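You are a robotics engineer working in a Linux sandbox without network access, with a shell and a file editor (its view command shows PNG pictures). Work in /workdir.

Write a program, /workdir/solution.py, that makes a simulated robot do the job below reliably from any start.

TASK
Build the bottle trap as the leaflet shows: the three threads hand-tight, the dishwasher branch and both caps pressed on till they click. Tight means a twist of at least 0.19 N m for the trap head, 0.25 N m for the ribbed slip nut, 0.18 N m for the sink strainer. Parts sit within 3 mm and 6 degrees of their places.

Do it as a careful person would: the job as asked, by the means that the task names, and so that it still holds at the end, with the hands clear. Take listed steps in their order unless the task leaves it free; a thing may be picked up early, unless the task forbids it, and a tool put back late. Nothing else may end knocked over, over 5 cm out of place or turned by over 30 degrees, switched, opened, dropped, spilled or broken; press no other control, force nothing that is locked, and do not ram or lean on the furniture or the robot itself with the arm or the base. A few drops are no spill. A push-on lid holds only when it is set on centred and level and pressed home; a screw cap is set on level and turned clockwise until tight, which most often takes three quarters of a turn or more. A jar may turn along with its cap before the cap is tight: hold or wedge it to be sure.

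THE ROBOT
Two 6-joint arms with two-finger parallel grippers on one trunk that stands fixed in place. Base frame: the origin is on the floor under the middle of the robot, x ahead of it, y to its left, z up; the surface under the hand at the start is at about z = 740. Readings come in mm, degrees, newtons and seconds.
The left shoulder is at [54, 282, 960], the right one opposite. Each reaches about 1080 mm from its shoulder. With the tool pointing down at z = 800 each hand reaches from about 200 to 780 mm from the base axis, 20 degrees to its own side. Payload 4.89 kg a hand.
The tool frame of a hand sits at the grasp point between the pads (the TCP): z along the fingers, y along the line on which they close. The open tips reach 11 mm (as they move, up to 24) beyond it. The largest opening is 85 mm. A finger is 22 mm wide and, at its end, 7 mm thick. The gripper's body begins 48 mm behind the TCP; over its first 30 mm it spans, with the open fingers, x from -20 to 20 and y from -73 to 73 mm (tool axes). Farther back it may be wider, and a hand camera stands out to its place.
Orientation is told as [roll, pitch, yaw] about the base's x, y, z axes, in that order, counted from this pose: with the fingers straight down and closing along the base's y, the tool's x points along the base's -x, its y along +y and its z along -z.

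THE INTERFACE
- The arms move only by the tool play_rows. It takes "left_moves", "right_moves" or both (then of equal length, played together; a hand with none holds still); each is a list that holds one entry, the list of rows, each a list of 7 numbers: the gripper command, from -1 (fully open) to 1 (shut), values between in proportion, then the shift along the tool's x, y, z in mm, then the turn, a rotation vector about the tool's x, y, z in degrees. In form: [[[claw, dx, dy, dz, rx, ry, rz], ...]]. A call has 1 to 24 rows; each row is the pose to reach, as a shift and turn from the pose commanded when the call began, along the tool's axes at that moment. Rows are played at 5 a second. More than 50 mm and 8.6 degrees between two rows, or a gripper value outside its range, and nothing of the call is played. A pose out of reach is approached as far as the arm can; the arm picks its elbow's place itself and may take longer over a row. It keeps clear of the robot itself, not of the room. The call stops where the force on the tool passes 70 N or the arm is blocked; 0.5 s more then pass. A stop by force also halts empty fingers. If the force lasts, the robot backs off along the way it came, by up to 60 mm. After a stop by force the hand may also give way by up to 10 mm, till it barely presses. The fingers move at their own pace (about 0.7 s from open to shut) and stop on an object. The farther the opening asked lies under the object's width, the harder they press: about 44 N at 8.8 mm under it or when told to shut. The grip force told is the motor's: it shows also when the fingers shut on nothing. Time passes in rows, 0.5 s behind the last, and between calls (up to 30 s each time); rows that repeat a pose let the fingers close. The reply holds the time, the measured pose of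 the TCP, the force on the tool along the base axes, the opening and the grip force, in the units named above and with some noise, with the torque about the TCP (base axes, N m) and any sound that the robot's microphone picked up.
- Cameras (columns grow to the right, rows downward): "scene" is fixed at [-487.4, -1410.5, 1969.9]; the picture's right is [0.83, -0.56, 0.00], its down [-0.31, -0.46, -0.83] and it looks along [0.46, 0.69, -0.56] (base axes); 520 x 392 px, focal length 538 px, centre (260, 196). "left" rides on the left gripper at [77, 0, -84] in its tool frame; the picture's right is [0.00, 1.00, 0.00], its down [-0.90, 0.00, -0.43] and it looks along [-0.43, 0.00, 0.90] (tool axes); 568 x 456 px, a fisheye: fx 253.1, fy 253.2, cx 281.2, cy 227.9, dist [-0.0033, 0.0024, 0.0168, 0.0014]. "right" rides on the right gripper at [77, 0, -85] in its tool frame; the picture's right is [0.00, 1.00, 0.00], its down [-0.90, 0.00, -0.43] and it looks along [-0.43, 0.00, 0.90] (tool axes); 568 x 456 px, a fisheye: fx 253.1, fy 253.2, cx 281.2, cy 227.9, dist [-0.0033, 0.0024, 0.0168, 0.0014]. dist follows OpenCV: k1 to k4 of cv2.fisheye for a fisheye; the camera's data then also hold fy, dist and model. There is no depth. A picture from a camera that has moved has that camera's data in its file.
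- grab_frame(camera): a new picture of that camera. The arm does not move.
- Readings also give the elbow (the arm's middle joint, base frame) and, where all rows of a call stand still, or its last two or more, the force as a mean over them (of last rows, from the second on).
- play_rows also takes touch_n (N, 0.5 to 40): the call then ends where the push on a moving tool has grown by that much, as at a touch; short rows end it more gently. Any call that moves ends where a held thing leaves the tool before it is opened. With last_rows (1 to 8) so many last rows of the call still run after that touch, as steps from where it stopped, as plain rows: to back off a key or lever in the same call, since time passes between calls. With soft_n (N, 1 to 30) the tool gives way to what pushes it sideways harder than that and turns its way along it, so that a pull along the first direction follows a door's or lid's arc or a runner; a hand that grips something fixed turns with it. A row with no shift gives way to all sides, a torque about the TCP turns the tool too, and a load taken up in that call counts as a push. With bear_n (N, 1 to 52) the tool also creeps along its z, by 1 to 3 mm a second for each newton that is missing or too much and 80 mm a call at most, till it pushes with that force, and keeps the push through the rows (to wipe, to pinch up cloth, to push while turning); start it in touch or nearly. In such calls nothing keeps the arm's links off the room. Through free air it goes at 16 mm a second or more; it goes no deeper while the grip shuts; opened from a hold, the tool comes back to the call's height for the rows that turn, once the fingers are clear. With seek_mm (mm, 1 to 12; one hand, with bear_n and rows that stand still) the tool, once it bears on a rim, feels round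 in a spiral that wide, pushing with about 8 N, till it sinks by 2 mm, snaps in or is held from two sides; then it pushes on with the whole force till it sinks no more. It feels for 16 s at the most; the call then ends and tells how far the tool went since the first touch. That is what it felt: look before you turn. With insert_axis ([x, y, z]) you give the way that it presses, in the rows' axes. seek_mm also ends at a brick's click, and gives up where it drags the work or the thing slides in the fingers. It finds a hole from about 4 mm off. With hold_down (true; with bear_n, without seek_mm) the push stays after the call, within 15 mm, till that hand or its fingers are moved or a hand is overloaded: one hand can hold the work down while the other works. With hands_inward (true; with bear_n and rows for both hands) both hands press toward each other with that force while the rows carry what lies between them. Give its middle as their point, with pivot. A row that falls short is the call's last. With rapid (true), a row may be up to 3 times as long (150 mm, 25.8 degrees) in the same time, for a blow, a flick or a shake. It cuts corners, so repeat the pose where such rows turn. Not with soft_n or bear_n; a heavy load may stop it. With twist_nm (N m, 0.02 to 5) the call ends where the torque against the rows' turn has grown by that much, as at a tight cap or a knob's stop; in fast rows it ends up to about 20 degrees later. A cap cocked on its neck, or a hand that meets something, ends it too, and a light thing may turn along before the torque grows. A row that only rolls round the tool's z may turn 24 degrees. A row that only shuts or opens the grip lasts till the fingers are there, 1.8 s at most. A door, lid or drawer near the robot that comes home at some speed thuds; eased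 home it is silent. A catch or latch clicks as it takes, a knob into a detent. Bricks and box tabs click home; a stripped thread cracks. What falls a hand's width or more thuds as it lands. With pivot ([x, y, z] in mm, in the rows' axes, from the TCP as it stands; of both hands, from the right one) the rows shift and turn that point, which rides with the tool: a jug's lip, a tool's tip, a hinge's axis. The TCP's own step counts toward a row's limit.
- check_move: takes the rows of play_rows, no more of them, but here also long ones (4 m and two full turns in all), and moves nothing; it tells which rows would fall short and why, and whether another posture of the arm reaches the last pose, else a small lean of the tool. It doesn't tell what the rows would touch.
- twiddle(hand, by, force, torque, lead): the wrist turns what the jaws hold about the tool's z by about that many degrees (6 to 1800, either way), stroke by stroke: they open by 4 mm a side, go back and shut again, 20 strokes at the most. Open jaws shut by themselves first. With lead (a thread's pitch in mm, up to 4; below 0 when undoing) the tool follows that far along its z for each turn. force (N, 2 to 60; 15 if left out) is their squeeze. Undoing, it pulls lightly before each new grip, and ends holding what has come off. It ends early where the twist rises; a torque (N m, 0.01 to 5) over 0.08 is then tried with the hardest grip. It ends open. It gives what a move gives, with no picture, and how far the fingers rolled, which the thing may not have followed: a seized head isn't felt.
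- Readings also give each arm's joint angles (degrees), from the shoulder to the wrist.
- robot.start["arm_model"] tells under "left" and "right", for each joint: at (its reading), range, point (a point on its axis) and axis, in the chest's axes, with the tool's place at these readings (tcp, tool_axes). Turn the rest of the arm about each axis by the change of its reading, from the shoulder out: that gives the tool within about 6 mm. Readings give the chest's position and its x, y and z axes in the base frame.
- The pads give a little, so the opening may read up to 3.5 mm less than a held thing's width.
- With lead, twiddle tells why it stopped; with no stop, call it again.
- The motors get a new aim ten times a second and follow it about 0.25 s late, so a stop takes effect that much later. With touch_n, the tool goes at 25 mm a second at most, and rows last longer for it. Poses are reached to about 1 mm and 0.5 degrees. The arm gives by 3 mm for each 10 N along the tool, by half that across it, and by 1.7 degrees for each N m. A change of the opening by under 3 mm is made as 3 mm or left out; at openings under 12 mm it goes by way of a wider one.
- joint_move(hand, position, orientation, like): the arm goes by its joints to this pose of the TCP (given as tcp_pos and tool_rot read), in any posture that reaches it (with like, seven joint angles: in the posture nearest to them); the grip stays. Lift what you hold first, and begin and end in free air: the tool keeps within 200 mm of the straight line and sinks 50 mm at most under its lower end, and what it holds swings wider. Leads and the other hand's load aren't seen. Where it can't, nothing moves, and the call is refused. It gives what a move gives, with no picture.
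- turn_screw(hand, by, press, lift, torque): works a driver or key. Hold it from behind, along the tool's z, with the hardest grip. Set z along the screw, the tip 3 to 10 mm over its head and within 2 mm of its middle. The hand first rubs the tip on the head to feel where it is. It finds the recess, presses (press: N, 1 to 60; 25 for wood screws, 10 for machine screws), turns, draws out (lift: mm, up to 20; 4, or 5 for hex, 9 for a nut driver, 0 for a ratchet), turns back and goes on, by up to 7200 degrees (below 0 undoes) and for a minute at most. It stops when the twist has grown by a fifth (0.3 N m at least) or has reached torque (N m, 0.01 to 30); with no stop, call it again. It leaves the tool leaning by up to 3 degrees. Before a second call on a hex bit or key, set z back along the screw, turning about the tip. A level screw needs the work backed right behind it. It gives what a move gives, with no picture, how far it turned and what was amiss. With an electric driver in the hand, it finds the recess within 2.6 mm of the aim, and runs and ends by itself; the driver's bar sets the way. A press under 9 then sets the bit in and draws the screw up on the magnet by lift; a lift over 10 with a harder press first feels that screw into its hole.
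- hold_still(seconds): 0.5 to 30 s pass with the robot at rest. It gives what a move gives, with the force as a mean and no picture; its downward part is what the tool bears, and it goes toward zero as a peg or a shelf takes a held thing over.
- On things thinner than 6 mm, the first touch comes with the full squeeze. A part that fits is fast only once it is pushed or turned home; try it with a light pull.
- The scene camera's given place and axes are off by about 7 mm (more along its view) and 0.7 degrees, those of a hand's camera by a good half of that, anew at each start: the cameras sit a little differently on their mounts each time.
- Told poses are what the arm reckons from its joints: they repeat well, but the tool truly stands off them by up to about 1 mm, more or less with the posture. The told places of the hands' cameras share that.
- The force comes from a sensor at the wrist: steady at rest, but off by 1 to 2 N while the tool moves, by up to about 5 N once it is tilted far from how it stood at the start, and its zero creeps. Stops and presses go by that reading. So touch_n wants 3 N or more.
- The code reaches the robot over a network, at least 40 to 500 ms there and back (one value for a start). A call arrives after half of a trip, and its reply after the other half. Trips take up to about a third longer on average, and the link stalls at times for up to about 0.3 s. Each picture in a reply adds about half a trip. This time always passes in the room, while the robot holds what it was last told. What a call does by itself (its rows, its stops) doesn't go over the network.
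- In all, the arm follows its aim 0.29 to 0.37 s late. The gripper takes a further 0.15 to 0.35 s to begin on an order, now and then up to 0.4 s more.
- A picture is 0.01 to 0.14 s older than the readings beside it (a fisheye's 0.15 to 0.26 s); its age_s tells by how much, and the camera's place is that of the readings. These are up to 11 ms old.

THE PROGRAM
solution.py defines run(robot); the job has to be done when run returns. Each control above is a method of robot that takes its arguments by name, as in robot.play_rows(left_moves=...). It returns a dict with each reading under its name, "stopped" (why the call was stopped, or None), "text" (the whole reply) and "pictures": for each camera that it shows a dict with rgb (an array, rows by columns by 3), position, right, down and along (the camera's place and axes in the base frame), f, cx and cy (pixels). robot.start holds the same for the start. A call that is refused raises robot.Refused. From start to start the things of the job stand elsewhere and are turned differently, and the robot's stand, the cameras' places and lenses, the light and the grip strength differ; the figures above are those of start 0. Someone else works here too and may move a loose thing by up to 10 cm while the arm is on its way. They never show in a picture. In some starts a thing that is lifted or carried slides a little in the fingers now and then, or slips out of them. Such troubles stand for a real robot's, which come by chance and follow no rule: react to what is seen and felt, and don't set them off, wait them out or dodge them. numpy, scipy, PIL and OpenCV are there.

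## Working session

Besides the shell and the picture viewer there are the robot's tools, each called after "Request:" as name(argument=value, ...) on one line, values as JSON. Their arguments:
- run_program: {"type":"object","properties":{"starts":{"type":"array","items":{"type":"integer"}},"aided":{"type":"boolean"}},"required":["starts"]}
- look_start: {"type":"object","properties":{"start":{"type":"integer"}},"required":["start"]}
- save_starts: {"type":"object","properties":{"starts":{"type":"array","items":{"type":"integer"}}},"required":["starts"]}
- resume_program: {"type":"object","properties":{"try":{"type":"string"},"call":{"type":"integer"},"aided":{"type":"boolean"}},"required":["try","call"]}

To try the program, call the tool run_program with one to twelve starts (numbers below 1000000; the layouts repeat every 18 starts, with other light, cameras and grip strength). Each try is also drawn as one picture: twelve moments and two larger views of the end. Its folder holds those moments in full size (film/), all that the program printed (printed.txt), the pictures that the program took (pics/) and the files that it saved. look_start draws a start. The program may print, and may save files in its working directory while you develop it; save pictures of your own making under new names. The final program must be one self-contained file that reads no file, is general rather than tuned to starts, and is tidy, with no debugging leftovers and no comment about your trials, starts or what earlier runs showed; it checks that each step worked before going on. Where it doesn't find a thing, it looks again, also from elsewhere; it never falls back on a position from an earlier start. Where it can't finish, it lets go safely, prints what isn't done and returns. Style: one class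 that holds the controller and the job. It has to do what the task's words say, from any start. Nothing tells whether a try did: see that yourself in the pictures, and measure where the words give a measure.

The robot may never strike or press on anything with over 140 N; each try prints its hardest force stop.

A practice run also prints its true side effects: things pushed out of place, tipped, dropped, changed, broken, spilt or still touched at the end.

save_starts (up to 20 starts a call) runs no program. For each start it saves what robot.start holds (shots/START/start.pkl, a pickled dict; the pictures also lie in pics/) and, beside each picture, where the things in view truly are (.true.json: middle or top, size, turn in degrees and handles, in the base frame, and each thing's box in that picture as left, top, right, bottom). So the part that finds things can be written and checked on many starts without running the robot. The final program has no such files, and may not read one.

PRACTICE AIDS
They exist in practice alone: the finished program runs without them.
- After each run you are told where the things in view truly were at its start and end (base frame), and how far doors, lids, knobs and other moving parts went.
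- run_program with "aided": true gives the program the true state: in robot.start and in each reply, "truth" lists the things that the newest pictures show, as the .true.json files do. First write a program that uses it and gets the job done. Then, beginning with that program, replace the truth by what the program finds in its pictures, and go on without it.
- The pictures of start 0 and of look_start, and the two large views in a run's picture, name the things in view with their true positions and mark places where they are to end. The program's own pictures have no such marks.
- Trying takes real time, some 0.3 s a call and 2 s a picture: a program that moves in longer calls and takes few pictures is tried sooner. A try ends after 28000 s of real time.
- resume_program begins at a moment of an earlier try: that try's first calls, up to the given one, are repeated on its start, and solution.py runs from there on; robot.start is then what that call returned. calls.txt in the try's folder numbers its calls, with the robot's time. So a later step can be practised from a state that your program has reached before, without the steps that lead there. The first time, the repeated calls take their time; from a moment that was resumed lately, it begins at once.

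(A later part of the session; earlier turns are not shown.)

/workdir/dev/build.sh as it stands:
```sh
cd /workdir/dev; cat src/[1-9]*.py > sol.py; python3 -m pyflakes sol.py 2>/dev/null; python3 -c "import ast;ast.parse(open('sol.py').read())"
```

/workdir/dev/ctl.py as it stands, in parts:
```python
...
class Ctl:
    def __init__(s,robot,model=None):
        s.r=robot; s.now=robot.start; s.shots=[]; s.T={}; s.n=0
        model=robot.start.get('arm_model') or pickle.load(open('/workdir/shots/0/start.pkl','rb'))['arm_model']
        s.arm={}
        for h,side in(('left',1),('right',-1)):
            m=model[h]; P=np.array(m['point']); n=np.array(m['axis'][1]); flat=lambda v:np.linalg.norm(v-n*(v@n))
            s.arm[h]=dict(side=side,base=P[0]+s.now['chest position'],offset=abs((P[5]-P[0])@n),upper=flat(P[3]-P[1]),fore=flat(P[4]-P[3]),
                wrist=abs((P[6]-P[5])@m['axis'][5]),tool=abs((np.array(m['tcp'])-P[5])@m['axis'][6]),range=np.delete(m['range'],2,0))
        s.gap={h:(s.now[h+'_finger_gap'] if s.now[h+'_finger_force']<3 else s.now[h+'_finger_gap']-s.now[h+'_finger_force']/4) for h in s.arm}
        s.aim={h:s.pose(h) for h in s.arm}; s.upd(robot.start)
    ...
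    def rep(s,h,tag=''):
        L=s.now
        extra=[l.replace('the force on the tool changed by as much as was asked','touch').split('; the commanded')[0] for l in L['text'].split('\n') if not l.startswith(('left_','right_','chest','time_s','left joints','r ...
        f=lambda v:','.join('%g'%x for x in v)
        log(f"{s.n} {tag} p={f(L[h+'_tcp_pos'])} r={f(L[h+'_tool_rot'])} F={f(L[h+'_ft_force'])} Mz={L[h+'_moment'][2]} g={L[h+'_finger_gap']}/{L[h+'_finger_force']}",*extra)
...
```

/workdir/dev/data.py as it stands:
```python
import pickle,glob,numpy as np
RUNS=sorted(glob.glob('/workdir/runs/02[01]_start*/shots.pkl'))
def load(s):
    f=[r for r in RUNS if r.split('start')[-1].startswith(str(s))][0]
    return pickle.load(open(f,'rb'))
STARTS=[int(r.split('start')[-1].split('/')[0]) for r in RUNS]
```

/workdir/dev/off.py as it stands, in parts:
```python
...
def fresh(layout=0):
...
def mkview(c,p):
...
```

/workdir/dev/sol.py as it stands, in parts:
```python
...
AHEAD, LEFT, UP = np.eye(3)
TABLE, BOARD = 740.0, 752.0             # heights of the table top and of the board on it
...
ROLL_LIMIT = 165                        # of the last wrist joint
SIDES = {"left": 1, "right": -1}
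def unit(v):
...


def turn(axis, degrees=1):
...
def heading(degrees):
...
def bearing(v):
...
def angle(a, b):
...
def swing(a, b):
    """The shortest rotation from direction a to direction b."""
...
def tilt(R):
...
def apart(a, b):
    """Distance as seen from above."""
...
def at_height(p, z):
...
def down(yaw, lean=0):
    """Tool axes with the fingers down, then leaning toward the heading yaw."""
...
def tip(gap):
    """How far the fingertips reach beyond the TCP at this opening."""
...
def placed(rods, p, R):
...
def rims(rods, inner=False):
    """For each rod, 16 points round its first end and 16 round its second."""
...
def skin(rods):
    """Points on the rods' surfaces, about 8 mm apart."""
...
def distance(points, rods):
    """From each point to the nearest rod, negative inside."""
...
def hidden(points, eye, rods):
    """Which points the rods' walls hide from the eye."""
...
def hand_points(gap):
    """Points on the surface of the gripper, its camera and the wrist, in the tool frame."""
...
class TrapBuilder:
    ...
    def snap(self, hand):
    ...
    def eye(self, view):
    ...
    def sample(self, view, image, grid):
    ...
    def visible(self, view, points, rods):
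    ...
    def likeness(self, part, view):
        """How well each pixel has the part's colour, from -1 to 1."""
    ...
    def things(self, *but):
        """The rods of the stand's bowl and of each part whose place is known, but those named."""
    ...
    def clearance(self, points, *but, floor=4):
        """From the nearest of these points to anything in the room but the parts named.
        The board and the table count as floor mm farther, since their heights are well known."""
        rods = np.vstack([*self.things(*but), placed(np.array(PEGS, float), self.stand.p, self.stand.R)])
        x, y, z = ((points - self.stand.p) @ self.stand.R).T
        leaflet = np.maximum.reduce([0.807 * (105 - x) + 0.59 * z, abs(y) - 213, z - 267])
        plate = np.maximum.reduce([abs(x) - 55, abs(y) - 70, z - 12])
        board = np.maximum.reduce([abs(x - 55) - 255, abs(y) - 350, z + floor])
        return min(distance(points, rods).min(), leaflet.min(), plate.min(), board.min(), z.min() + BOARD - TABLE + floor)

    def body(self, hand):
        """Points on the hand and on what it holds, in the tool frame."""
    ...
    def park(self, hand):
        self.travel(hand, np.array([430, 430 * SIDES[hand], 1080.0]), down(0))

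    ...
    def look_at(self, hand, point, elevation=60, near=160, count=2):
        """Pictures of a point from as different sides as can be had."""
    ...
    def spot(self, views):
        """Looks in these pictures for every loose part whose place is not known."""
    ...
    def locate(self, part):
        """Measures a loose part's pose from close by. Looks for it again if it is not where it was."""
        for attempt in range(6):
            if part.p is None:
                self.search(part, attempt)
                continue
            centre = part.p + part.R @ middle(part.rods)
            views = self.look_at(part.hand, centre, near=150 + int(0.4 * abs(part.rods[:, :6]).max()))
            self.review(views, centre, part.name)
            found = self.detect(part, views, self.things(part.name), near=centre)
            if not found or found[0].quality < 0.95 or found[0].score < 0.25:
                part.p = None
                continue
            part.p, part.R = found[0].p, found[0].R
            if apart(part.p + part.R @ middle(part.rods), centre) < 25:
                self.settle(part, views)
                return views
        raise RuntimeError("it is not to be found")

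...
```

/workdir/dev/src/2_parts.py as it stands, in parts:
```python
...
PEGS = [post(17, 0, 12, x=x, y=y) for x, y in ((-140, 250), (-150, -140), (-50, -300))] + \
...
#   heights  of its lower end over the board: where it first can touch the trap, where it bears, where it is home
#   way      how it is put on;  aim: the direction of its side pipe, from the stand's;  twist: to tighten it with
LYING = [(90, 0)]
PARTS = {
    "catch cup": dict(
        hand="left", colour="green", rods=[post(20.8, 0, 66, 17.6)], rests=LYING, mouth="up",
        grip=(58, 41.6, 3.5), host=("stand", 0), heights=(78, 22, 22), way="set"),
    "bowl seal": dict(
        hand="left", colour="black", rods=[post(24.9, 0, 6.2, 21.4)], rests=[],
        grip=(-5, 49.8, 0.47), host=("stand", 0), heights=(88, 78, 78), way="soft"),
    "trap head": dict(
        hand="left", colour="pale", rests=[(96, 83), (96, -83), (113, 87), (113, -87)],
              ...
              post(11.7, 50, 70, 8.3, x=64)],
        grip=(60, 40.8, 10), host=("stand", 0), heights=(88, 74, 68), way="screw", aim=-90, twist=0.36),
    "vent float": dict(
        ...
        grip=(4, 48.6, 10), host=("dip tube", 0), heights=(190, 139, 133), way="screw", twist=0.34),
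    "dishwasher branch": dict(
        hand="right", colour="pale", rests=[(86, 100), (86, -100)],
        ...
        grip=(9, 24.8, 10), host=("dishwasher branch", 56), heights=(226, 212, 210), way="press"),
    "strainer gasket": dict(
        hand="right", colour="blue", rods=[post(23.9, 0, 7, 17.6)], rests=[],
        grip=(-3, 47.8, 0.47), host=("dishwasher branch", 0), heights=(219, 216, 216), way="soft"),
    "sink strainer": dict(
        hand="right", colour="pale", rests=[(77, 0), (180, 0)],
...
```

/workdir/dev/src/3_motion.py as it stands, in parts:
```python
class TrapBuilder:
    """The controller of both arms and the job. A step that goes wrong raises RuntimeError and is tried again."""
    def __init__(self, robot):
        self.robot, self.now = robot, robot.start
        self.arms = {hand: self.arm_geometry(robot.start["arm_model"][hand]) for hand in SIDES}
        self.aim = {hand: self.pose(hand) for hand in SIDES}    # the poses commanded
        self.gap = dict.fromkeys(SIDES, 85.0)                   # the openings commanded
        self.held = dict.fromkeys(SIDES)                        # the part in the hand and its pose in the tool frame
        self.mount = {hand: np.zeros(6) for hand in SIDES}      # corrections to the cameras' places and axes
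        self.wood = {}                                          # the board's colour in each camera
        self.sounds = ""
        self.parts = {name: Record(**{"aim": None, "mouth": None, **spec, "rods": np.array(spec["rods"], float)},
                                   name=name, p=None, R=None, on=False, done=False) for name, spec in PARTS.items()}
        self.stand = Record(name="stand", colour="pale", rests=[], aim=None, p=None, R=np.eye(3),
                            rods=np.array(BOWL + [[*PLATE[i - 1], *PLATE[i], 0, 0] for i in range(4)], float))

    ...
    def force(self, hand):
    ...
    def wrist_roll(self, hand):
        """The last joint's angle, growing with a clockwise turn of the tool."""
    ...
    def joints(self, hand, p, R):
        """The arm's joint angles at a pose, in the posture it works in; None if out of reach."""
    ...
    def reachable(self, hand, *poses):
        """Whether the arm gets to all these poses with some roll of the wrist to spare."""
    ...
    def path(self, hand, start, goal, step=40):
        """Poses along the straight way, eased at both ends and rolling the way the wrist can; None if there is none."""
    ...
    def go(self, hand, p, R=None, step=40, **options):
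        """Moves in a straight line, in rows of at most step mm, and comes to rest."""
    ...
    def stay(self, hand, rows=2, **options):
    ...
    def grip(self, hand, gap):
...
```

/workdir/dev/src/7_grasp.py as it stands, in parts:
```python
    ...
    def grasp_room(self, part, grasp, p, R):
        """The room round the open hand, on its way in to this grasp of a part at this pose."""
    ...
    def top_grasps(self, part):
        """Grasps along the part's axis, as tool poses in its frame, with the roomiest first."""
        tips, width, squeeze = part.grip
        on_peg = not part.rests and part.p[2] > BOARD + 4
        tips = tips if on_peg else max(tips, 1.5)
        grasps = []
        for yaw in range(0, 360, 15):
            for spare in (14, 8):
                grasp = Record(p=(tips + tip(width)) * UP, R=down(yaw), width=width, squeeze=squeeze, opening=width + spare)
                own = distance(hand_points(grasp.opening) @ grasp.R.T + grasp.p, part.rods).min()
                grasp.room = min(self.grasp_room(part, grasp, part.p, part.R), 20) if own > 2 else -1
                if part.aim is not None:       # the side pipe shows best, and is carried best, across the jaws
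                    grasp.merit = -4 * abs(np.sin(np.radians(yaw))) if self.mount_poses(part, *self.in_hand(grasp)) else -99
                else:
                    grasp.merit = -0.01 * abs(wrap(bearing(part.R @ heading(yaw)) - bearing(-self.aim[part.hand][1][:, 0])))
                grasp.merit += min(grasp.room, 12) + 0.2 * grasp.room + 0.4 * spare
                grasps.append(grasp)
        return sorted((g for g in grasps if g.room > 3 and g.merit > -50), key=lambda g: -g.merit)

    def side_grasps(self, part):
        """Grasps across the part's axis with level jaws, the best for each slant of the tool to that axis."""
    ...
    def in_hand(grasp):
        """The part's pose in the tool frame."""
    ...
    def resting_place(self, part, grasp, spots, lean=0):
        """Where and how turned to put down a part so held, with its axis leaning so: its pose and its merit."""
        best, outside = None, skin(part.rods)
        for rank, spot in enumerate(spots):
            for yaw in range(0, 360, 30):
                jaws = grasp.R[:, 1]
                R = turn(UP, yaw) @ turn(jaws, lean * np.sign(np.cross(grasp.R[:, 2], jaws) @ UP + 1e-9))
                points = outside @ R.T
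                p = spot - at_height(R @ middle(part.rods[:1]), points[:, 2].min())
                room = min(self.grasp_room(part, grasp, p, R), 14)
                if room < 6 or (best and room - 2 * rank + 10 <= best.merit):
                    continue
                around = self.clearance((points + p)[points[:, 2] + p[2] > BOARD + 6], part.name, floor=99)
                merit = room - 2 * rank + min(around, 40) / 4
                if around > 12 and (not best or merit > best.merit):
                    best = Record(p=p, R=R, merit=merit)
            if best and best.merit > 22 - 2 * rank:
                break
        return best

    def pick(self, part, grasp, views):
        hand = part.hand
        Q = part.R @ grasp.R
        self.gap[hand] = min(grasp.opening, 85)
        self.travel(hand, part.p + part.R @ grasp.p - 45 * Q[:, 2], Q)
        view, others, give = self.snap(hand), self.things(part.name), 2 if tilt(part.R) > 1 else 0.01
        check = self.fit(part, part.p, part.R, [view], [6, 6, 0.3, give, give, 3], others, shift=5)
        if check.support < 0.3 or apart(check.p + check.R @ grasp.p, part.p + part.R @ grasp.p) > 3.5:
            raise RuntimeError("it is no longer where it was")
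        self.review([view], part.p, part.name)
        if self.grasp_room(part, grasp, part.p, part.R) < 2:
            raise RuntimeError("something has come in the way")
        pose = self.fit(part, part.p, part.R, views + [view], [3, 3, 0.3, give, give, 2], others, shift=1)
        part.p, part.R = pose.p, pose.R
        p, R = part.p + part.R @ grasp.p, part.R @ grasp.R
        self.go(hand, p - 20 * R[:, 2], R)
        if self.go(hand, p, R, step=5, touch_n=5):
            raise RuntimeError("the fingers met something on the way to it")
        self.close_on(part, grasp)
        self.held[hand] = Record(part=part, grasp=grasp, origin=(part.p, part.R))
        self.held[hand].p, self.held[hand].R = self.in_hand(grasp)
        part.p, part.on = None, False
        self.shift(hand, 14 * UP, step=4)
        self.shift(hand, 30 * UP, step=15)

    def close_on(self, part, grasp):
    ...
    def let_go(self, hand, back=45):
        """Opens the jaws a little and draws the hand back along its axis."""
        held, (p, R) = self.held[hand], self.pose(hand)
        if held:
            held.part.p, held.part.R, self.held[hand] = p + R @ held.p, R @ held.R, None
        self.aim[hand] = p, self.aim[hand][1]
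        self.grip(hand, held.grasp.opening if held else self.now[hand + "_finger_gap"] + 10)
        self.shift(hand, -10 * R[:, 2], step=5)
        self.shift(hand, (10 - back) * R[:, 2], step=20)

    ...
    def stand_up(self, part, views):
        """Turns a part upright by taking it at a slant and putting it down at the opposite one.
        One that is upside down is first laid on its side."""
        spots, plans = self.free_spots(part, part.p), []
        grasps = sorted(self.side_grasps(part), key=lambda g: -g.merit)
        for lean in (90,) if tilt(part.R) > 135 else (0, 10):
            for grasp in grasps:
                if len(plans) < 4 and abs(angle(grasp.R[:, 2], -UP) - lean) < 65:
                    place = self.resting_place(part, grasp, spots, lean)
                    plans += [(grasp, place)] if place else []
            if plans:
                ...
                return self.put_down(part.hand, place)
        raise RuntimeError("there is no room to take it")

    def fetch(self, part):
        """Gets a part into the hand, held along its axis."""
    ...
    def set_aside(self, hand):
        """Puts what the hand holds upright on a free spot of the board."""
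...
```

```bash
cd /workdir/dev/src; cat > 8_mount.py <<'EOF'
    # ---------------------------------------------------------------- putting a part on

    def host(self, part):
        return self.parts.get(part.host[0], self.stand)

    def seat(self, part):
        """A part's pose when it is home: over its host as that was measured, or as it will stand."""
        host = self.host(part)
        p, R = (host.p, host.R) if host is self.stand or host.done else self.seat(host)
        p = p + R @ [part.host[1], 0, BOARD + part.heights[0] - p[2]]
        return at_height(p, BOARD + part.heights[2]), self.stand.R @ turn(UP, part.aim or 0)

    def mount_poses(self, part, p, R):
        """Tool poses, beside and above the seat, from which to put on a part that is held so: the best first."""
        seat, upright = self.seat(part)
        options = []
        for yaw in range(0, 360, 15) if part.aim is None else [part.lead]:
            Q = turn(UP, yaw) @ upright @ R.T
            home, points = seat - Q @ p, hand_points(part.grip[1] + 10) @ Q.T
            above = home + (part.heights[0] - part.heights[2] + 18) * UP
            beside = above - 40 * unit(at_height(Q[:, 0], 0))
            if self.reachable(part.hand, (home, Q), (above, Q), (beside + 10 * UP, Q)):
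                room = self.clearance((points + home)[points[:, 2] > points[:, 2].min() + 15], part.name)
                roll = self.joints(part.hand, home, Q)[5] * -SIDES[part.hand]
                options.append((min(room, 10) - abs(roll + 100 * (part.way == "screw")) / 60, beside, Q))
        return [option[1:] for option in sorted(options, key=lambda option: -option[0])]

    def line_up(self, part):
        """Holds the part beside its seat and measures both in one picture, which cancels the camera's own error."""
        hand, held, host = part.hand, self.held[part.hand], self.host(part)
        for p, R in self.mount_poses(part, held.p, held.R)[:1]:
            while self.clearance(self.body(hand) @ R.T + p) < 9:
                p = p + 3 * UP
            self.travel(hand, p, R)
            view = self.snap(hand)
            p, R = view.tcp + view.R @ held.p, view.R @ held.R
            pose = self.fit(part, p, R, [view], [5, 1.5, 3, 1, 6, 2], shift=7, axes=view.R)
            if pose.support < 0.3 or self.tint(part, pose, [view], ()) < -0.2:
                raise RuntimeError("it does not show in the hand as it was taken")
            if angle(pose.R[:, 2], R[:, 2]) < 2.5 and part.rods[0, 5] < 100:
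                pose = self.fit(part, pose.p, swing(pose.R[:, 2], R[:, 2]) @ pose.R, [view], [3, 1.5, 1, 0.01, 0.01, 2],
                                shift=1, axes=view.R)
            held.p, held.R = (pose.p - view.tcp) @ view.R, view.R.T @ pose.R
            if angle(held.R[:, 2], -UP) > (2.5 if part.way in ("screw", "press") else 8) or \
                    np.hypot(*held.p[:2]) > (2 if part.way == "screw" else 6):
                raise RuntimeError("it has slid in the fingers")
            others = self.things(host.name) + [placed(part.rods, pose.p, pose.R)]
            pose = self.fit(host, host.p, host.R, [view], [3, 3, 0.1, 0.01, 0.01, 1], others[host is self.stand:], shift=4)
            if pose.support < 0.3:
                raise RuntimeError("its seat is not to be seen")
            host.p, host.R = pose.p, pose.R
            return
        raise RuntimeError("its seat is out of reach")

    def base_height(self, hand):
        """Of the held part's lower end over the board."""
        p, R = self.pose(hand)
        return (p + R @ self.held[hand].p)[2] - BOARD

    def lower(self, part):
        """Lowers the part on to its seat by touch. Where it catches on a rim, it lifts it and tries a little aside."""
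        hand, held = part.hand, self.held[part.hand]
        entry, bears, home = part.heights
        seat, R = self.seat(part)
        R = turn(UP, part.lead) @ R @ held.R.T if part.aim is not None else \
            swing(self.aim[hand][1] @ held.R[:, 2], UP) @ self.aim[hand][1]
        last = home + 1.3 - part.grip[0] if part.way == "soft" else bears - 4
        heights = np.r_[np.arange(entry + 4, entry - 5, -2), np.arange(entry - 8, bears + 6, -5), np.arange(bears + 5, last, -2)]
        heights = np.r_[np.unique(heights[heights > last])[::-1], last, last]
        origin = at_height(seat, BOARD) - R @ held.p
        self.go(hand, origin + max(entry + 18, self.base_height(hand)) * UP, R, step=15)
        part.on = True
        for nudge in [np.zeros(3)] + [1.2 * heading(w) for w in (0, 180, 90, 270)] + [2 * heading(w) for w in (45, 225, 135, 315)]:
            self.go(hand, origin + nudge + (entry + 7) * UP, R, step=5)
            self.sounds = ""
            touched = self.follow(hand, [(origin + nudge + z * UP, R) for z in heights], touch_n=3.5)
            if not touched or self.base_height(hand) < bears + 3.5:
                return
            self.go(hand, at_height(self.aim[hand][0], origin[2] + entry + 7), step=10)
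        raise RuntimeError("it does not go on to its seat")

    def push_home(self, hand, limit):
        """Pushes down step by step till something clicks or the force reaches the limit."""
        for _ in range(14):
            if "snap" in self.sounds or self.force(hand)[2] > limit:
                break
            self.shift(hand, -2 * UP)
        self.shift(hand, 0.3 * max(0, self.force(hand)[2]) * UP)
        return "snap" in self.sounds

    def tamp(self, part, gap, yaw, limit):
        """Presses on the top of a part with the fingertips, this far apart."""
        hand, top = part.hand, self.seat(part)[0] + (part.rods[-1 if part.aim is None else 2, 5] + tip(gap)) * UP
        self.gap[hand] = gap
        self.go(hand, top + 25 * UP, down(yaw))
        self.go(hand, top + 8 * UP)
        self.go(hand, top - 4 * UP, step=1.5, touch_n=4)
        clicked = self.push_home(hand, limit)
        self.go(hand, top + 25 * UP, step=10)
        return clicked

    def brace(self, hand):
        """Holds the branch against turning: the jaws come from the side and close lightly round its spigot."""
        branch = self.parts["dishwasher branch"]
        R = down(bearing(-branch.R[:, 0]), 62)
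        p = branch.p + branch.R @ [56, 0, 32] - (tip(28) - 14) * R[:, 2]
        self.gap[hand] = 50
        self.travel(hand, p - 120 * R[:, 2] + 30 * UP, R)
        self.go(hand, p - 50 * R[:, 2], step=20)
        if self.go(hand, p, step=5, touch_n=5):
            raise RuntimeError("the holding hand met something")
        self.grip(hand, 23)

    def screw(self, part):
        """Turns the part clockwise, stroke by stroke, till it seats, then slowly to the twist that makes it tight."""
        hand, helper = part.hand, "left" if part.name == "sink strainer" else None
        start, width, turned = self.pose(hand)[0], part.grip[1], 0
        travel = self.base_height(hand) - part.heights[2]

        def regrip(roll):
            R = self.aim[hand][1]
            pose = start - min(turned / 180, travel) * UP, swing(R[:, 2], -UP) @ R
            self.grip(hand, width + 12)
            self.go(hand, *pose)
            self.roll(hand, roll - self.wrist_roll(hand), 24)
            self.go(hand, pose[0])
            self.grip(hand, width - 10)

        def stroke(degrees, rate, push, twist):
            before = self.wrist_roll(hand)
            self.stay(hand, bear_n=push)
            stopped = self.roll(hand, min(degrees, ROLL_LIMIT - before), rate, bear_n=push, twist_nm=twist)
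            return self.wrist_roll(hand) - before, bool(stopped and "torque" in stopped)

        if helper:
            self.brace(helper)
        part.threaded = True
        while not part.fast and turned < 1500:
            if self.wrist_roll(hand) > ROLL_LIMIT - 30:
                regrip(-ROLL_LIMIT)
            more, stiff = stroke(990 - turned, 8, 8, 0.15) if turned < 960 else stroke(90, 3, 10, 0.1)
            turned += max(more, 5)
            if stiff:
                regrip(min(self.wrist_roll(hand) - 1, 90))
                more, part.fast = stroke(36, 1, 13, part.twist)
                turned += max(more, 5)
        self.let_go(hand)
        if helper:
            self.let_go(helper, back=120)
            self.park(helper)

    def put_on(self, part):
        hand = part.hand
        self.line_up(part)
        self.lower(part)
        if part.way == "screw":
            return self.screw(part)
        part.fast = part.way != "press" or self.push_home(hand, 30)
        self.let_go(hand, back=max(30, part.heights[0] - part.heights[2] - part.grip[0] + 20))
        yaw = bearing(-self.aim[hand][1][:, 0])
        if not part.fast:
            part.fast = self.tamp(part, 34 if part.aim is not None else 0, yaw, 45)
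        if part.name == "strainer gasket":
            for way in (0, 70):
                self.tamp(part, 36, bearing(self.host(part).R[:, 0]) - way, 0)

EOF
cat > 9_job.py <<'EOF'
    # ---------------------------------------------------------------- the job

    def tint(self, part, pose, views, others):
        """How far the visible sides and rims of a part at this pose have its colour, from -1 to 1."""
        rods = placed(part.rods, pose.p, pose.R)
        walls = rods.copy()
        walls[:, 6] = (rods[:, 6] + np.where(rods[:, 7] > 0, rods[:, 7], 0.4 * rods[:, 6])) / 2
        points, shades = np.vstack([skin(rods), rims(walls).reshape(-1, 3)]), []
        for view in views:
            facing = hidden(points - unit(self.eye(view) - points) * 2.5, self.eye(view), rods)
            seen = points[self.visible(view, points, np.vstack([rods, *others])) & facing]
            shades += list(self.sample(view, self.likeness(part, view), seen[None])[0]) if len(seen) else []
        return np.mean(shades) if shades else -1

    def inspect(self, part):
        """Looks for the part on the trap. Returns the pictures and whether it is home."""
        seat, R = self.seat(part)
        views = self.look_at(part.hand, seat + part.rods[:, 5].max() * UP, elevation=50, near=165)
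        others, poses = self.things(part.name), []
        for rise in np.arange(0, part.heights[0] - part.heights[2] + 9, 4):
            for yaw in range(0, 360, 15) if part.aim is not None and not part.fast else [0]:
                pose = self.fit(part, seat + rise * UP, turn(UP, yaw) @ R, views, [3, 3, 2, 3, 3, 6], others, shift=3)
                pose.tint = self.tint(part, pose, views, others)
                pose.quality = pose.support + 0.5 * min(pose.tint, 0.3) + 0.15 * (rise == 0)
                poses.append(pose)
        best = max(poses, key=lambda pose: pose.quality)
        if not part.threaded and (best.support < 0.3 or best.tint < -0.2):
            part.on, part.fast, part.p = False, False, None
            raise RuntimeError("it is not on the trap")
        part.p, part.R = best.p, best.R
        home = apart(best.p, seat) < 2.8 and abs(best.p[2] - seat[2]) < 2.8 and tilt(best.R) < 5
        if home:
            level = self.fit(part, at_height(best.p, seat[2]), swing(best.R[:, 2], UP) @ best.R, views,
                             [3, 3, 0.1, 0.01, 0.01, 3], others, shift=1)
            part.p, part.R = level.p, level.R
        return views, part.fast if part.way in ("screw", "press") else home

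    def recover(self, part):
        """After a mishap: the hands come away from the work, and a part still held is put down safely."""
        for hand in SIDES:
            self.aim[hand], held = self.pose(hand), self.held[hand]
            gripping = self.now[hand + "_finger_gap"] > self.gap[hand] + 1.5 or part.way == "soft"
            if held and gripping and not part.threaded:
                self.shift(hand, max(0, part.heights[0] + 15 - self.base_height(hand)) * part.on * UP + UP, step=10)
                part.on = False
                self.set_aside(hand)
            elif hand == part.hand or tilt(-self.aim[hand][1]) > 10:
                self.let_go(hand, back=45 if hand == part.hand else 120)
                if held and not part.threaded:
                    part.on = apart(part.p, self.seat(part)[0]) < 60
                    part.p, part.R = (None, None) if part.on else held.origin

    def install(self, part):
        """One step of the leaflet, tried again from wherever the part is found till it is seen to be done."""
        for _ in range(6):
            try:
                self.park("left" if part.hand == "right" else "right")
                if not part.on:
                    self.fetch(part)
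                    self.put_on(part)
                views, part.done = self.inspect(part)
                if part.done:
                    return
                print(f"The {part.name} is not home yet.")
                self.take_again(part, views)
            except RuntimeError as trouble:
                print(f"The {part.name}: {trouble}.")
                self.recover(part)
        raise RuntimeError(f"the {part.name} would not go on")

    def take_again(self, part, views):
        """Takes a part that sits on the trap but is not home, and finishes it or puts it on anew."""
        grasps = self.top_grasps(part)
        if not grasps:
            raise RuntimeError("there is no room to take it")
        self.take(part, grasps[0], views)
        if part.threaded:
            return self.screw(part)
        self.shift(part.hand, (part.heights[0] + 18 - self.base_height(part.hand)) * UP, step=5)
        self.put_on(part)

    def make_room(self):
        """Moves loose parts away from where the growing trap would be in the way of taking them."""
        order = list(self.parts.values())
        for i, part in enumerate(order):
            if part.p is None or part.done or apart(part.p, self.stand.p) > 190:
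                continue
            self.planned = [placed(earlier.rods, *self.seat(earlier)) for earlier in order[:i] if not earlier.done]
            swept = skin(placed(part.rods, part.p, part.R))
            in_the_way = ((apart(swept, self.stand.p) < 105) & (swept[:, 2] > BOARD + 70)).any()
            blocked = tilt(part.R) < 40 and not any(grasp.room > 8 for grasp in self.top_grasps(part))
            self.planned = []
            for _ in range(3 if in_the_way or blocked else 0):
                try:
                    self.park("left" if part.hand == "right" else "right")
                    self.fetch(part)
                    self.set_aside(part.hand)
                    break
                except RuntimeError as trouble:
                    print(f"The {part.name}: {trouble}.")
                    self.recover(part)

    def build(self):
        try:
            self.survey()
            for part in self.parts.values():
                if part.name == "trap head":
                    self.make_room()
                self.install(part)
        except (RuntimeError, self.robot.Refused) as trouble:
            print(f"Stopped: {trouble}.")
        for hand in SIDES:
            try:
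                if self.held[hand]:
                    self.set_aside(hand)
                if self.stand.p is not None:
                    self.park(hand)
            except (RuntimeError, self.robot.Refused) as trouble:
                print(f"The {hand} hand stays where it is: {trouble}.")
        left = [name for name, part in self.parts.items() if not part.done]
        print("Not done: " + ", ".join(left) + "." if left else "The bottle trap is built.")


def run(robot):
    TrapBuilder(robot).build()
EOF
python3 - <<'EOF'
def sub(f,a,b):
    s=open(f).read(); assert a in s,(f,a); open(f,'w').write(s.replace(a,b))
sub('3_motion.py','{"aim": None, "mouth": None, **spec,','{"aim": None, "lead": 0, "mouth": None, **spec,')
sub('3_motion.py','name=name, p=None, R=None, on=False, done=False) for name, spec in PARTS.items()}','name=name, p=None, R=None, on=False, threaded=False, fast=False, done=False)\n                      for name, spec in PARTS.items()}')
sub('3_motion.py','        self.sounds = ""\n','        self.sounds = ""\n        self.planned = []                                       # rods of parts that are yet to come on the trap\n')
sub('2_parts.py','aim=-90, twist','aim=-90, lead=-5, twist')
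sub('2_parts.py','aim=90)','aim=90, lead=2.5)')
sub('2_parts.py',"from the stand's;  twist: to tighten it with","from the stand's;  lead: how much farther\n#            anticlockwise that is set, since tightening turns it on;  twist: the torque to tighten it with, in N m")
sub('5_room.py','np.vstack([*self.things(*but), placed(np.array(PEGS','np.vstack([*self.things(*but), *self.planned, placed(np.array(PEGS')
sub('5_room.py','''        self.travel(hand, np.array([430, 430 * SIDES[hand], 1080.0]), down(0))''','''        p = np.array([430, 430 * SIDES[hand], 1080.0])
        if apart(self.aim[hand][0], p) > 10:
            self.travel(hand, p, down(0))''')
sub('7_grasp.py','    def pick(self, part, grasp, views):\n','    def take(self, part, grasp, views):\n        """Looks once more from just above the part, then goes down by touch and grips it."""\n')
sub('7_grasp.py','''        part.p, part.on = None, False
        self.shift(hand, 14 * UP, step=4)
        self.shift(hand, 30 * UP, step=15)
''','''        part.p = None

    def pick(self, part, grasp, views):
        self.take(part, grasp, views)
        self.shift(part.hand, 14 * UP, step=4)
        self.shift(part.hand, 30 * UP, step=15)
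''')
sub('7_grasp.py','''# the side pipe shows best, and is carried best, across the jaws
                    grasp.merit = -4 * abs(np.sin(np.radians(yaw))) if''','''# with its side pipe away from the camera, it does not hide its seat
                    grasp.merit = 4 * heading(yaw)[0] if''')
EOF
cat > /workdir/dev/wrap.py <<'EOF'
"""dev wrapper: logs truth next to the estimates, keeps pictures and state"""
import os,pickle,time,traceback,copy,numpy as np,sys
import sol
from sol import *
LOG=open('log.txt','w')
def log(*a): print(*a,file=LOG,flush=True)
sol.print=lambda *a:(log('!!',*a),print(*a))
def f(v,n=1): return ','.join(f'{x:.{n}f}' for x in np.ravel(v))
class Spy:
    def __init__(s,r): s.r=r; s.start=r.start; s.Refused=r.Refused; s.n=0; s.T={}
    def __getattr__(s,k):
        def call(**a):
            o=getattr(s.r,k)(**a); s.n+=1; s.T.update({t['name']:t for t in o.get('truth') or []})
            if o.get('stopped') and 'as much as was asked' not in o['stopped'] and 'torque grew' not in o['stopped']: log('   STOP',s.n,o['stopped'][:150])
            if 'heard' in o.get('text','') and 'snap' not in o['text']: log('   HEARD',s.n,o['text'].partition('heard')[2][:30].split('\n')[0])
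            return o
        return call
class Dev(TrapBuilder):
    def __init__(s,robot):
        if 'arm_model' not in robot.start: robot.start['arm_model']=pickle.load(open('/workdir/shots/0/start.pkl','rb'))['arm_model']
        super().__init__(Spy(robot)); s.pics=open('pics.pkl','wb'); s.k=0; s.tag=''
    def view(s,hand,picture):
        v=super().view(hand,picture); v.k=s.k; s.k+=1
        fr=[x.name for x in traceback.extract_stack()[-7:-2]]
        pickle.dump(dict(picture,hand=hand,tcp=v.tcp,R=v.R,gap=s.now[hand+'_finger_gap'],T=dict(s.robot.T),tag=s.tag,where=fr,n=s.robot.n,state=s.state()),s.pics); s.pics.flush(); return v
    def state(s): return copy.deepcopy({k:getattr(s,k) for k in('aim','gap','held','mount','wood','parts','stand')})
    def err(s,part,p=None,R=None):
        t=s.robot.T.get(part.name); p,R=(part.p,part.R) if p is None else (p,R)
        if p is None: return 'none'
        q=rims(part.rods).reshape(-1,3); c=p+R@(q.max(0)+q.min(0))/2
        if not t: return f"c={f(c-at_height(s.stand.p,0),0)} t{tilt(R):.0f} y{bearing(R[:,0]):.0f}"
        return f"err={f(c-t['centre'])} t{tilt(R):.0f}/{t['tilt']}"+(f" y{bearing(R[:,0]):.1f}/{t['yaw']}" if part.aim is not None else '')
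    def survey(s):
        super().survey(); log('survey',s.robot.n,'S',f(s.stand.p),f'{bearing(s.stand.R[:,0]):.1f}',*[f(m) for m in s.mount.values()],'missing',[n for n,p in s.parts.items() if p.p is None])
    def install(s,part):
        s.tag=part.name; pickle.dump(s.state(),open(f'state_{s.robot.n}.pkl','wb')); log(f'== {part.name} call {s.robot.n} pic {s.k} t={s.now["time_s"]}'); super().install(part)
    def locate(s,part):
        v=super().locate(part); log(f'  located q={s.q} {s.err(part)}'); return v
    def detect(s,*a,**k):
        o=super().detect(*a,**k); s.q=f'{o[0].score:.2f}+{o[0].support:.2f}' if o else '-'; return o
    def fit(s,*a,**k):
        o=super().fit(*a,**k); s.sup=getattr(s,'sup',[])[-4:]+[o.support]; return o
    def tint(s,*a): s.tn=super().tint(*a); return s.tn
    def close_on(s,part,g):
        try: super().close_on(part,g)
        finally: h=part.hand; log(f"  grip room={g.room:.0f} slant={angle(g.R[:,2],-UP):.0f} w={g.width:.1f} g={s.now[h+'_finger_gap']}/{s.now[h+'_finger_force']} F={f(s.force(h))}")
    def line_up(s,part):
        h=s.held[part.hand]; p0=h.p; q0=s.host(part).p
        try: super().line_up(part)
        finally: log(f"  lineup held d={f(h.p-p0)} tilt={angle(h.R[:,2],-UP):.1f} host d={f((s.host(part).p-q0)[:2])} sup={f(s.sup[-3:],2)} tint={getattr(s,'tn',9):.2f}")
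    def follow(s,hand,poses,**o):
        r=super().follow(hand,poses,**o)
        if o.get('touch_n')==3.5: log(f"  lowered z={s.base_height(hand):.1f} want {s.held[hand].part.heights[1]} {'touch' if r else 'free'} F={f(s.force(hand))} {s.sounds[:8].strip()}")
        return r
    def roll(s,hand,deg,rate,**o):
        a=s.wrist_roll(hand); r=super().roll(hand,deg,rate,**o)
        if o:
            s.tot=getattr(s,'tot',0)+s.wrist_roll(hand)-a
            if r or rate<2: log(f"  stroke {s.wrist_roll(hand)-a:.0f} tot {s.tot:.0f} {'stop' if r else ''} Mz={s.now[hand+'_moment'][2]} z={s.base_height(hand):.1f}")
        return r
    def screw(s,part): s.tot=0; super().screw(part)
    def push_home(s,hand,limit):
        r=super().push_home(hand,limit); log(f"  push {r} tips={s.pose(hand)[0][2]-tip(s.now[hand+'_finger_gap'])-BOARD:.1f}"); return r
    def put_down(s,hand,place):
        part=s.held[hand].part; super().put_down(hand,place); log('  put down',part.name,f(place.p-s.stand.p,0),f'lean {tilt(place.R):.0f} dz={part.p[2]-place.p[2]:.1f}')
    def inspect(s,part):
        r=super().inspect(part); b=s.best; t=s.robot.T.get(part.name,{})
        log(f"  inspect {r[1]} d={f(b.p-s.seat(part)[0])} t={tilt(b.R):.1f} sup={b.support:.2f} tint={b.tint:.2f} {s.err(part)} {t.get('foot_top_z','')}"); return r
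def mx(*a,**k):
    o=max(*a,**k)
    if isinstance(o,Record) and hasattr(o,'tint'): Dev.best=o
    return o
sol.max=mx
def run(robot):
    c=Dev(robot)
    try: c.build()
    except Exception: log(traceback.format_exc()); raise
    log('end',c.robot.n,c.now['time_s'],'cpu',round(time.process_time()))
EOF
cd /workdir; sh dev/build.sh; cat > solution.py <<'EOF'
import sys; sys.path.insert(0,'/workdir/dev')
from wrap import run
EOF
cat > /tmp/g.py <<'EOF'
import sys; sys.path.insert(0,'/workdir/dev')
from off import *
F=pickle.load(open('/tmp/fix.pkl','rb'))
for s in [int(a) for a in sys.argv[1:]]:
  S=load(s); c=fresh(); c.mount=F[s]
  for h in('left','right'): c.wood[h]=mkview(c,[p for p in S if p['tag']=='calib' and p['hand']==h][0]).wood
  V=[mkview(c,p) for p in S if p['tag'] in('survey','calib')]; T=V[-1].T
  c.stand.p=np.array([*T['trap bowl stand']['centre'][:2],752.]); c.spot(V)
  for n,part in c.parts.items():
    if part.p is None: print(s,n,'missing'); continue
    t0=time.time()
    if tilt(part.R)<40:
        g=c.top_grasps(part); m=g and c.mount_poses(part,*c.in_hand(g[0]))
        if not g or g[0].room<9 or not m: print(s,n,len(g),g and round(g[0].room),len(m),round(time.time()-t0,1))
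    else:
        out=[]; c.pick=lambda part,g,v:out.append(f'slant {angle(g.R[:,2],-UP):.0f} w {g.width} room {g.room:.0f} merit {g.merit:.0f} p {g.p.round()}'); c.put_down=lambda h,pl:out.append(f'{(pl.p-c.stand.p).round()} t{tilt(pl.R):.0f} m{pl.merit:.0f}')
        try: c.stand_up(part,[])
        except RuntimeError as e: out.append(e)
        print(s,n,round(tilt(part.R)),*out,round(time.time()-t0,1))
EOF
export OMP_NUM_THREADS=1; (python3 /tmp/g.py 108 110 113 > /tmp/o1 2>&1 & python3 /tmp/g.py 115 117 119 > /tmp/o2 2>&1; wait); cat /tmp/o1 /tmp/o2
```

```text
108 trap head 96 slant 50 w 40.8 room 20 merit 17 p [-2. 13. 83.] [-30. 300.   0.] t0 m24 1.2
108 dip tube 89 slant 60 w 32.0 room 13 merit 22 p [-16.  -2. 129.] [-150.  -15.    0.] t0 m24 3.9
108 spigot cap 44 6 22 0.3
110 trap head 96 there is no room to take it 1.1
110 spigot cap 91 slant 40 w 24.8 room 7 merit 12 p [-14.   0.  27.] [-150. -315.    0.] t0 m18 3.6
113 trap head 113 slant 50 w 40.8 room 17 merit 17 p [-1. 14. 83.] [-15. 270.   0.] t0 m24 1.0
113 vent cap 82 slant 60 w 30.8 room 6 merit 12 p [-19.   0.  25.] [ 16. 317.   3.] t10 m24 3.5
113 strainer gasket 12 9 22 0.3
115 spigot cap 93 slant 70 w 24.8 room 9 merit 19 p [-18.   0.  17.] [-166. -316.    2.] t10 m16 6.6
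117 trap head 97 there is no room to take it 0.6
117 dip tube 90 slant 60 w 32.0 room 10 merit 20 p [-16.   2. 155.] [-150.  -15.    0.] t0 m24 2.3
117 spigot cap 44 16 0 0.1
119 trap head 95 there is no room to take it 1.1
119 vent cap 90 slant 40 w 30.8 room 13 merit 21 p [-12.   1.  26.] [-60. 315.   0.] t0 m17 6.7
119 dip tube missing
```

```bash
cd /workdir; cat > /tmp/g2.py <<'EOF'
import sys; sys.path.insert(0,'/workdir/dev')
from off import *
F=pickle.load(open('/tmp/fix.pkl','rb'))
def setup(s):
  S=load(s); c=fresh(); c.mount=F[s]
  for h in('left','right'): c.wood[h]=mkview(c,[p for p in S if p['tag']=='calib' and p['hand']==h][0]).wood
  V=[mkview(c,p) for p in S if p['tag'] in('survey','calib')]; T=V[-1].T
  c.stand.p=np.array([*T['trap bowl stand']['centre'][:2],752.]); c.spot(V); return c,V,T
import os
for s in (110,117,119):
  if not os.path.exists(f'/tmp/c{s}.pkl'): pickle.dump(setup(s),open(f'/tmp/c{s}.pkl','wb'))
  c,V,T=pickle.load(open(f'/tmp/c{s}.pkl','rb')); part=c.parts['trap head']
  print(s,(part.p-c.stand.p).round(),part.R.round(2).tolist(),[(round(angle(g.R[:,2],-UP)),round(g.room)) for g in c.side_grasps(part)])
  if s==119: print([(round(o.score,2),round(o.support,2),round(apart(o.p,np.array(T['dip tube']['centre'])))) for o in c.detect(c.parts['dip tube'],V,c.things())])
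  if s==117:
    print(c.arms['right']); print(c.seat(c.parts['spigot cap'])[0]); print([c.joints('right',np.array([785,56,z]),down(0)) for z in(980,1020,1060)])
EOF
OMP_NUM_THREADS=1 python3 /tmp/g2.py
```

```text
110 [-34. 257.  32.] [[0.15, 0.13, 0.98], [0.98, 0.11, -0.16], [-0.13, 0.99, -0.11]] []
117 [-12. 210.  33.] [[0.97, 0.09, -0.23], [-0.21, -0.15, -0.97], [-0.13, 0.98, -0.13]] []
namespace(base=array([  60. , -419.9,  960.1]), offset=np.float64(134.03099000000003), upper=np.float64(425.00736222291624), fore=np.float64(392.02103110522734), wrist=np.float64(99.97527999999998), tool=np.float64(242.03859), range=array([[-170.,  170.],
       [ -95.,  112.],
       [   2.,  164.],
       [ -66.,  273.],
       [-170.,  170.],
       [-175.,  175.]]))
[785.  56. 962.]
[array([24.39081566, 59.96082631, 22.83180133, 82.79262764, 90.        ,
       24.39081566]), array([24.39081566, 64.23255506,  8.37520508, 72.60776014, 90.        ,
       24.39081566]), None]
119 [ -0. 220.  31.] [[0.43, -0.02, -0.9], [-0.89, -0.17, -0.42], [-0.14, 0.99, -0.09]] []
[(np.float32(0.24), np.float64(0.83), 1), (np.float32(0.38), np.float64(0.43), 229), (np.float32(0.29), np.float64(0.4), 237), (np.float32(0.31), np.float64(0.22), 812), (np.float32(0.3), np.float64(0.22), 760), (np.float32(0.32), np.float64(0.15), 859)]
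```

```bash
cd /workdir; cat > /tmp/r.py <<'EOF'
import sys,json; sys.path.insert(0,'/workdir/dev')
from off import *
for s in range(18):
    c=fresh(s); T={t['name']:t for h in('left','right','scene') for t in json.load(open(f'shots/{s}/pics/000_{h}.true.json'))['things']}
    S=np.array(T['trap bowl stand']['centre'])
    zmax=lambda h,p:max([z for z in range(760,1200,5) if c.joints(h,at_height(p,z),down(0)) is not None]+[0])
    print(s,S[:2],'R',[zmax('right',S+[0,y,0]) for y in(0,56)],'L',[zmax('left',S+[0,y,0]) for y in(0,-64)],'| L at right parts',[zmax('left',np.array(T[n]['centre'])) if n in T else '?' for n in list(PARTS)[5:]],'| own',min(zmax(PARTS[n]['hand'],np.array(T[n]['centre'])) for n in PARTS if n in T))
EOF
python3 /tmp/r.py
```

```text
0 [585. 150.] R [1190, 1125] L [1195, 1195] | L at right parts [975, 1195, 1195, 1195, 1195, 1195, 1195, 1195] | own 1195
1 [635. 100.] R [1190, 1130] L [1195, 1195] | L at right parts [0, 1195, 1195, 1195, 990, 1130, 1195, 1080] | own 1195
2 [635. -50.] R [1195, 1195] L [1195, 1175] | L at right parts [0, 1195, 1150, 1130, 0, 0, 1000, 0] | own 1195
3 [635.   0.] R [1195, 1195] L [1195, 1195] | L at right parts [875, 1195, 1195, 1195, 0, 950, 1080, 965] | own 1195
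4 [585. -50.] R [1195, 1195] L [1195, 1195] | L at right parts [0, 1195, 1195, 1130, 1025, 895, 1085, 965] | own 1195
5 [585.   0.] R [1195, 1195] L [1195, 1195] | L at right parts [0, 1195, 1195, 1190, 855, 1030, 1145, 1195] | own 1195
6 [685.  50.] R [1180, 1125] L [1195, 1195] | L at right parts [0, 1195, 1140, 1195, 1055, 975, 1130, 1065] | own 1195
7 [685. -50.] R [1195, 1195] L [1180, 1115] | L at right parts [0, 1190, 1035, 995, 0, 0, 915, 0] | own 1195
8 [635.  50.] R [1195, 1185] L [1195, 1195] | L at right parts [1015, 1195, 1195, 1195, 925, 1055, 1195, 1035] | own 1195
9 [785.   0.] R [1085, 1015] L [1085, 1005] | L at right parts [0, 1145, 1005, 875, 0, 0, 0, 0] | own 1075
10 [735.  50.] R [1115, 1045] L [1195, 1145] | L at right parts [875, 1195, 1115, 1195, 0, 835, 965, 0] | own 1155
11 [685.   0.] R [1195, 1175] L [1195, 1165] | L at right parts [0, 1195, 1120, 1080, 895, 785, 990, 0] | own 1195
12 [685. 100.] R [1130, 1060] L [1195, 1195] | L at right parts [0, 1195, 1195, 1195, 960, 1070, 1125, 1025] | own 1190
13 [685. -50.] R [1195, 1195] L [1180, 1115] | L at right parts [800, 1190, 1195, 1075, 0, 0, 870, 0] | own 1195
14 [635.   0.] R [1195, 1195] L [1195, 1195] | L at right parts [0, 1195, 1190, 1195, 0, 950, 1110, 935] | own 1195
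15 [585.  50.] R [1195, 1195] L [1195, 1195] | L at right parts [0, 1195, 1195, 1195, 1020, 1115, 1195, 1110] | own 1195
16 [635. 100.] R [1190, 1130] L [1195, 1195] | L at right parts [1120, 1195, 1195, 1195, 925, 1130, 1195, 1105] | own 1195
17 [735. 150.] R [975, 800] L [1195, 1195] | L at right parts [0, 1195, 1195, 1190, 1195, 1065, 1115, 1195] | own 1065
```

```bash
cd /workdir; cat > /tmp/g3.py <<'EOF'
import sys; sys.path.insert(0,'/workdir/dev')
from off import *
for s in (110,117,119):
  c,V,T=pickle.load(open(f'/tmp/c{s}.pkl','rb')); part=c.parts['trap head']; print(s,T['trap head'])
  across=np.cross(part.R[:,2],UP); frame=turn(UP,bearing(across@part.R)-90); print(bearing(across@part.R))
  for slant in(-50,50,-30,30):
    R=frame@down(0,slant)
    if (part.R@R)[2,2]>-.4: continue
    for station,depth in((71.5,2),(71.5,5),(75,5),(75,9)):
      w=40.8; g=Record(p=station*UP+(depth-tip(w))*R[:,2],R=R,opening=w+12)
      print(slant,station,depth,[round(distance(hand_points(gap)@R.T+g.p-b*R[:,2],part.rods).min(),1) for gap,b in((w,0),(w+12,0),(w+12,20))],round(c.grasp_room(part,g,part.p,part.R),1))
EOF
OMP_NUM_THREADS=1 python3 /tmp/g3.py
```

```text
110 {'name': 'trap head', 'centre': [644.0, 231.0, 775.0], 'size': [121.0, 58.0, 74.0], 'yaw': 80.0, 'tilt': 96, 'foot_top_z': [734.0, 815.0]}
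-172.52314139726786
-50 71.5 2 [np.float64(0.1), np.float64(5.5), np.float64(14.4)] -1
-50 71.5 5 [np.float64(0.3), np.float64(3.5), np.float64(12.4)] -1
-50 75 5 [np.float64(0.3), np.float64(6.1), np.float64(13.3)] -1
-50 75 9 [np.float64(0.0), np.float64(4.2), np.float64(11.1)] -1
-30 71.5 2 [np.float64(0.0), np.float64(6.0), np.float64(15.6)] -1
-30 71.5 5 [np.float64(0.2), np.float64(5.9), np.float64(13.4)] -1
-30 75 5 [np.float64(0.2), np.float64(6.0), np.float64(15.5)] -1
-30 75 9 [np.float64(0.5), np.float64(5.7), np.float64(12.5)] -1
117 {'name': 'trap head', 'centre': [795.0, 167.0, 775.0], 'size': [121.0, 58.0, 74.0], 'yaw': -13.0, 'tilt': 96, 'foot_top_z': [734.0, 815.0]}
-172.67743421824667
-50 71.5 2 [np.float64(0.1), np.float64(5.5), np.float64(14.4)] -9.1
-50 71.5 5 [np.float64(0.3), np.float64(3.5), np.float64(12.4)] -8.3
-50 75 5 [np.float64(0.3), np.float64(6.1), np.float64(13.3)] -9.3
-50 75 9 [np.float64(0.0), np.float64(4.2), np.float64(11.1)] -8.5
119 {'name': 'trap head', 'centre': [666.0, 176.0, 775.0], 'size': [121.0, 58.0, 74.0], 'yaw': -65.0, 'tilt': 96, 'foot_top_z': [734.0, 815.0]}
-171.67925063026257
-50 71.5 2 [np.float64(0.1), np.float64(5.5), np.float64(14.4)] -17.8
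-50 71.5 5 [np.float64(0.3), np.float64(3.5), np.float64(12.4)] -17.4
-50 75 5 [np.float64(0.3), np.float64(6.1), np.float64(13.3)] -19.2
-50 75 9 [np.float64(0.0), np.float64(4.2), np.float64(11.1)] -18.0
-30 71.5 2 [np.float64(0.0), np.float64(6.0), np.float64(15.6)] -22.7
-30 71.5 5 [np.float64(0.2), np.float64(5.9), np.float64(13.4)] -25.2
-30 75 5 [np.float64(0.2), np.float64(6.0), np.float64(15.5)] -22.0
-30 75 9 [np.float64(0.5), np.float64(5.7), np.float64(12.5)] -25.3
```

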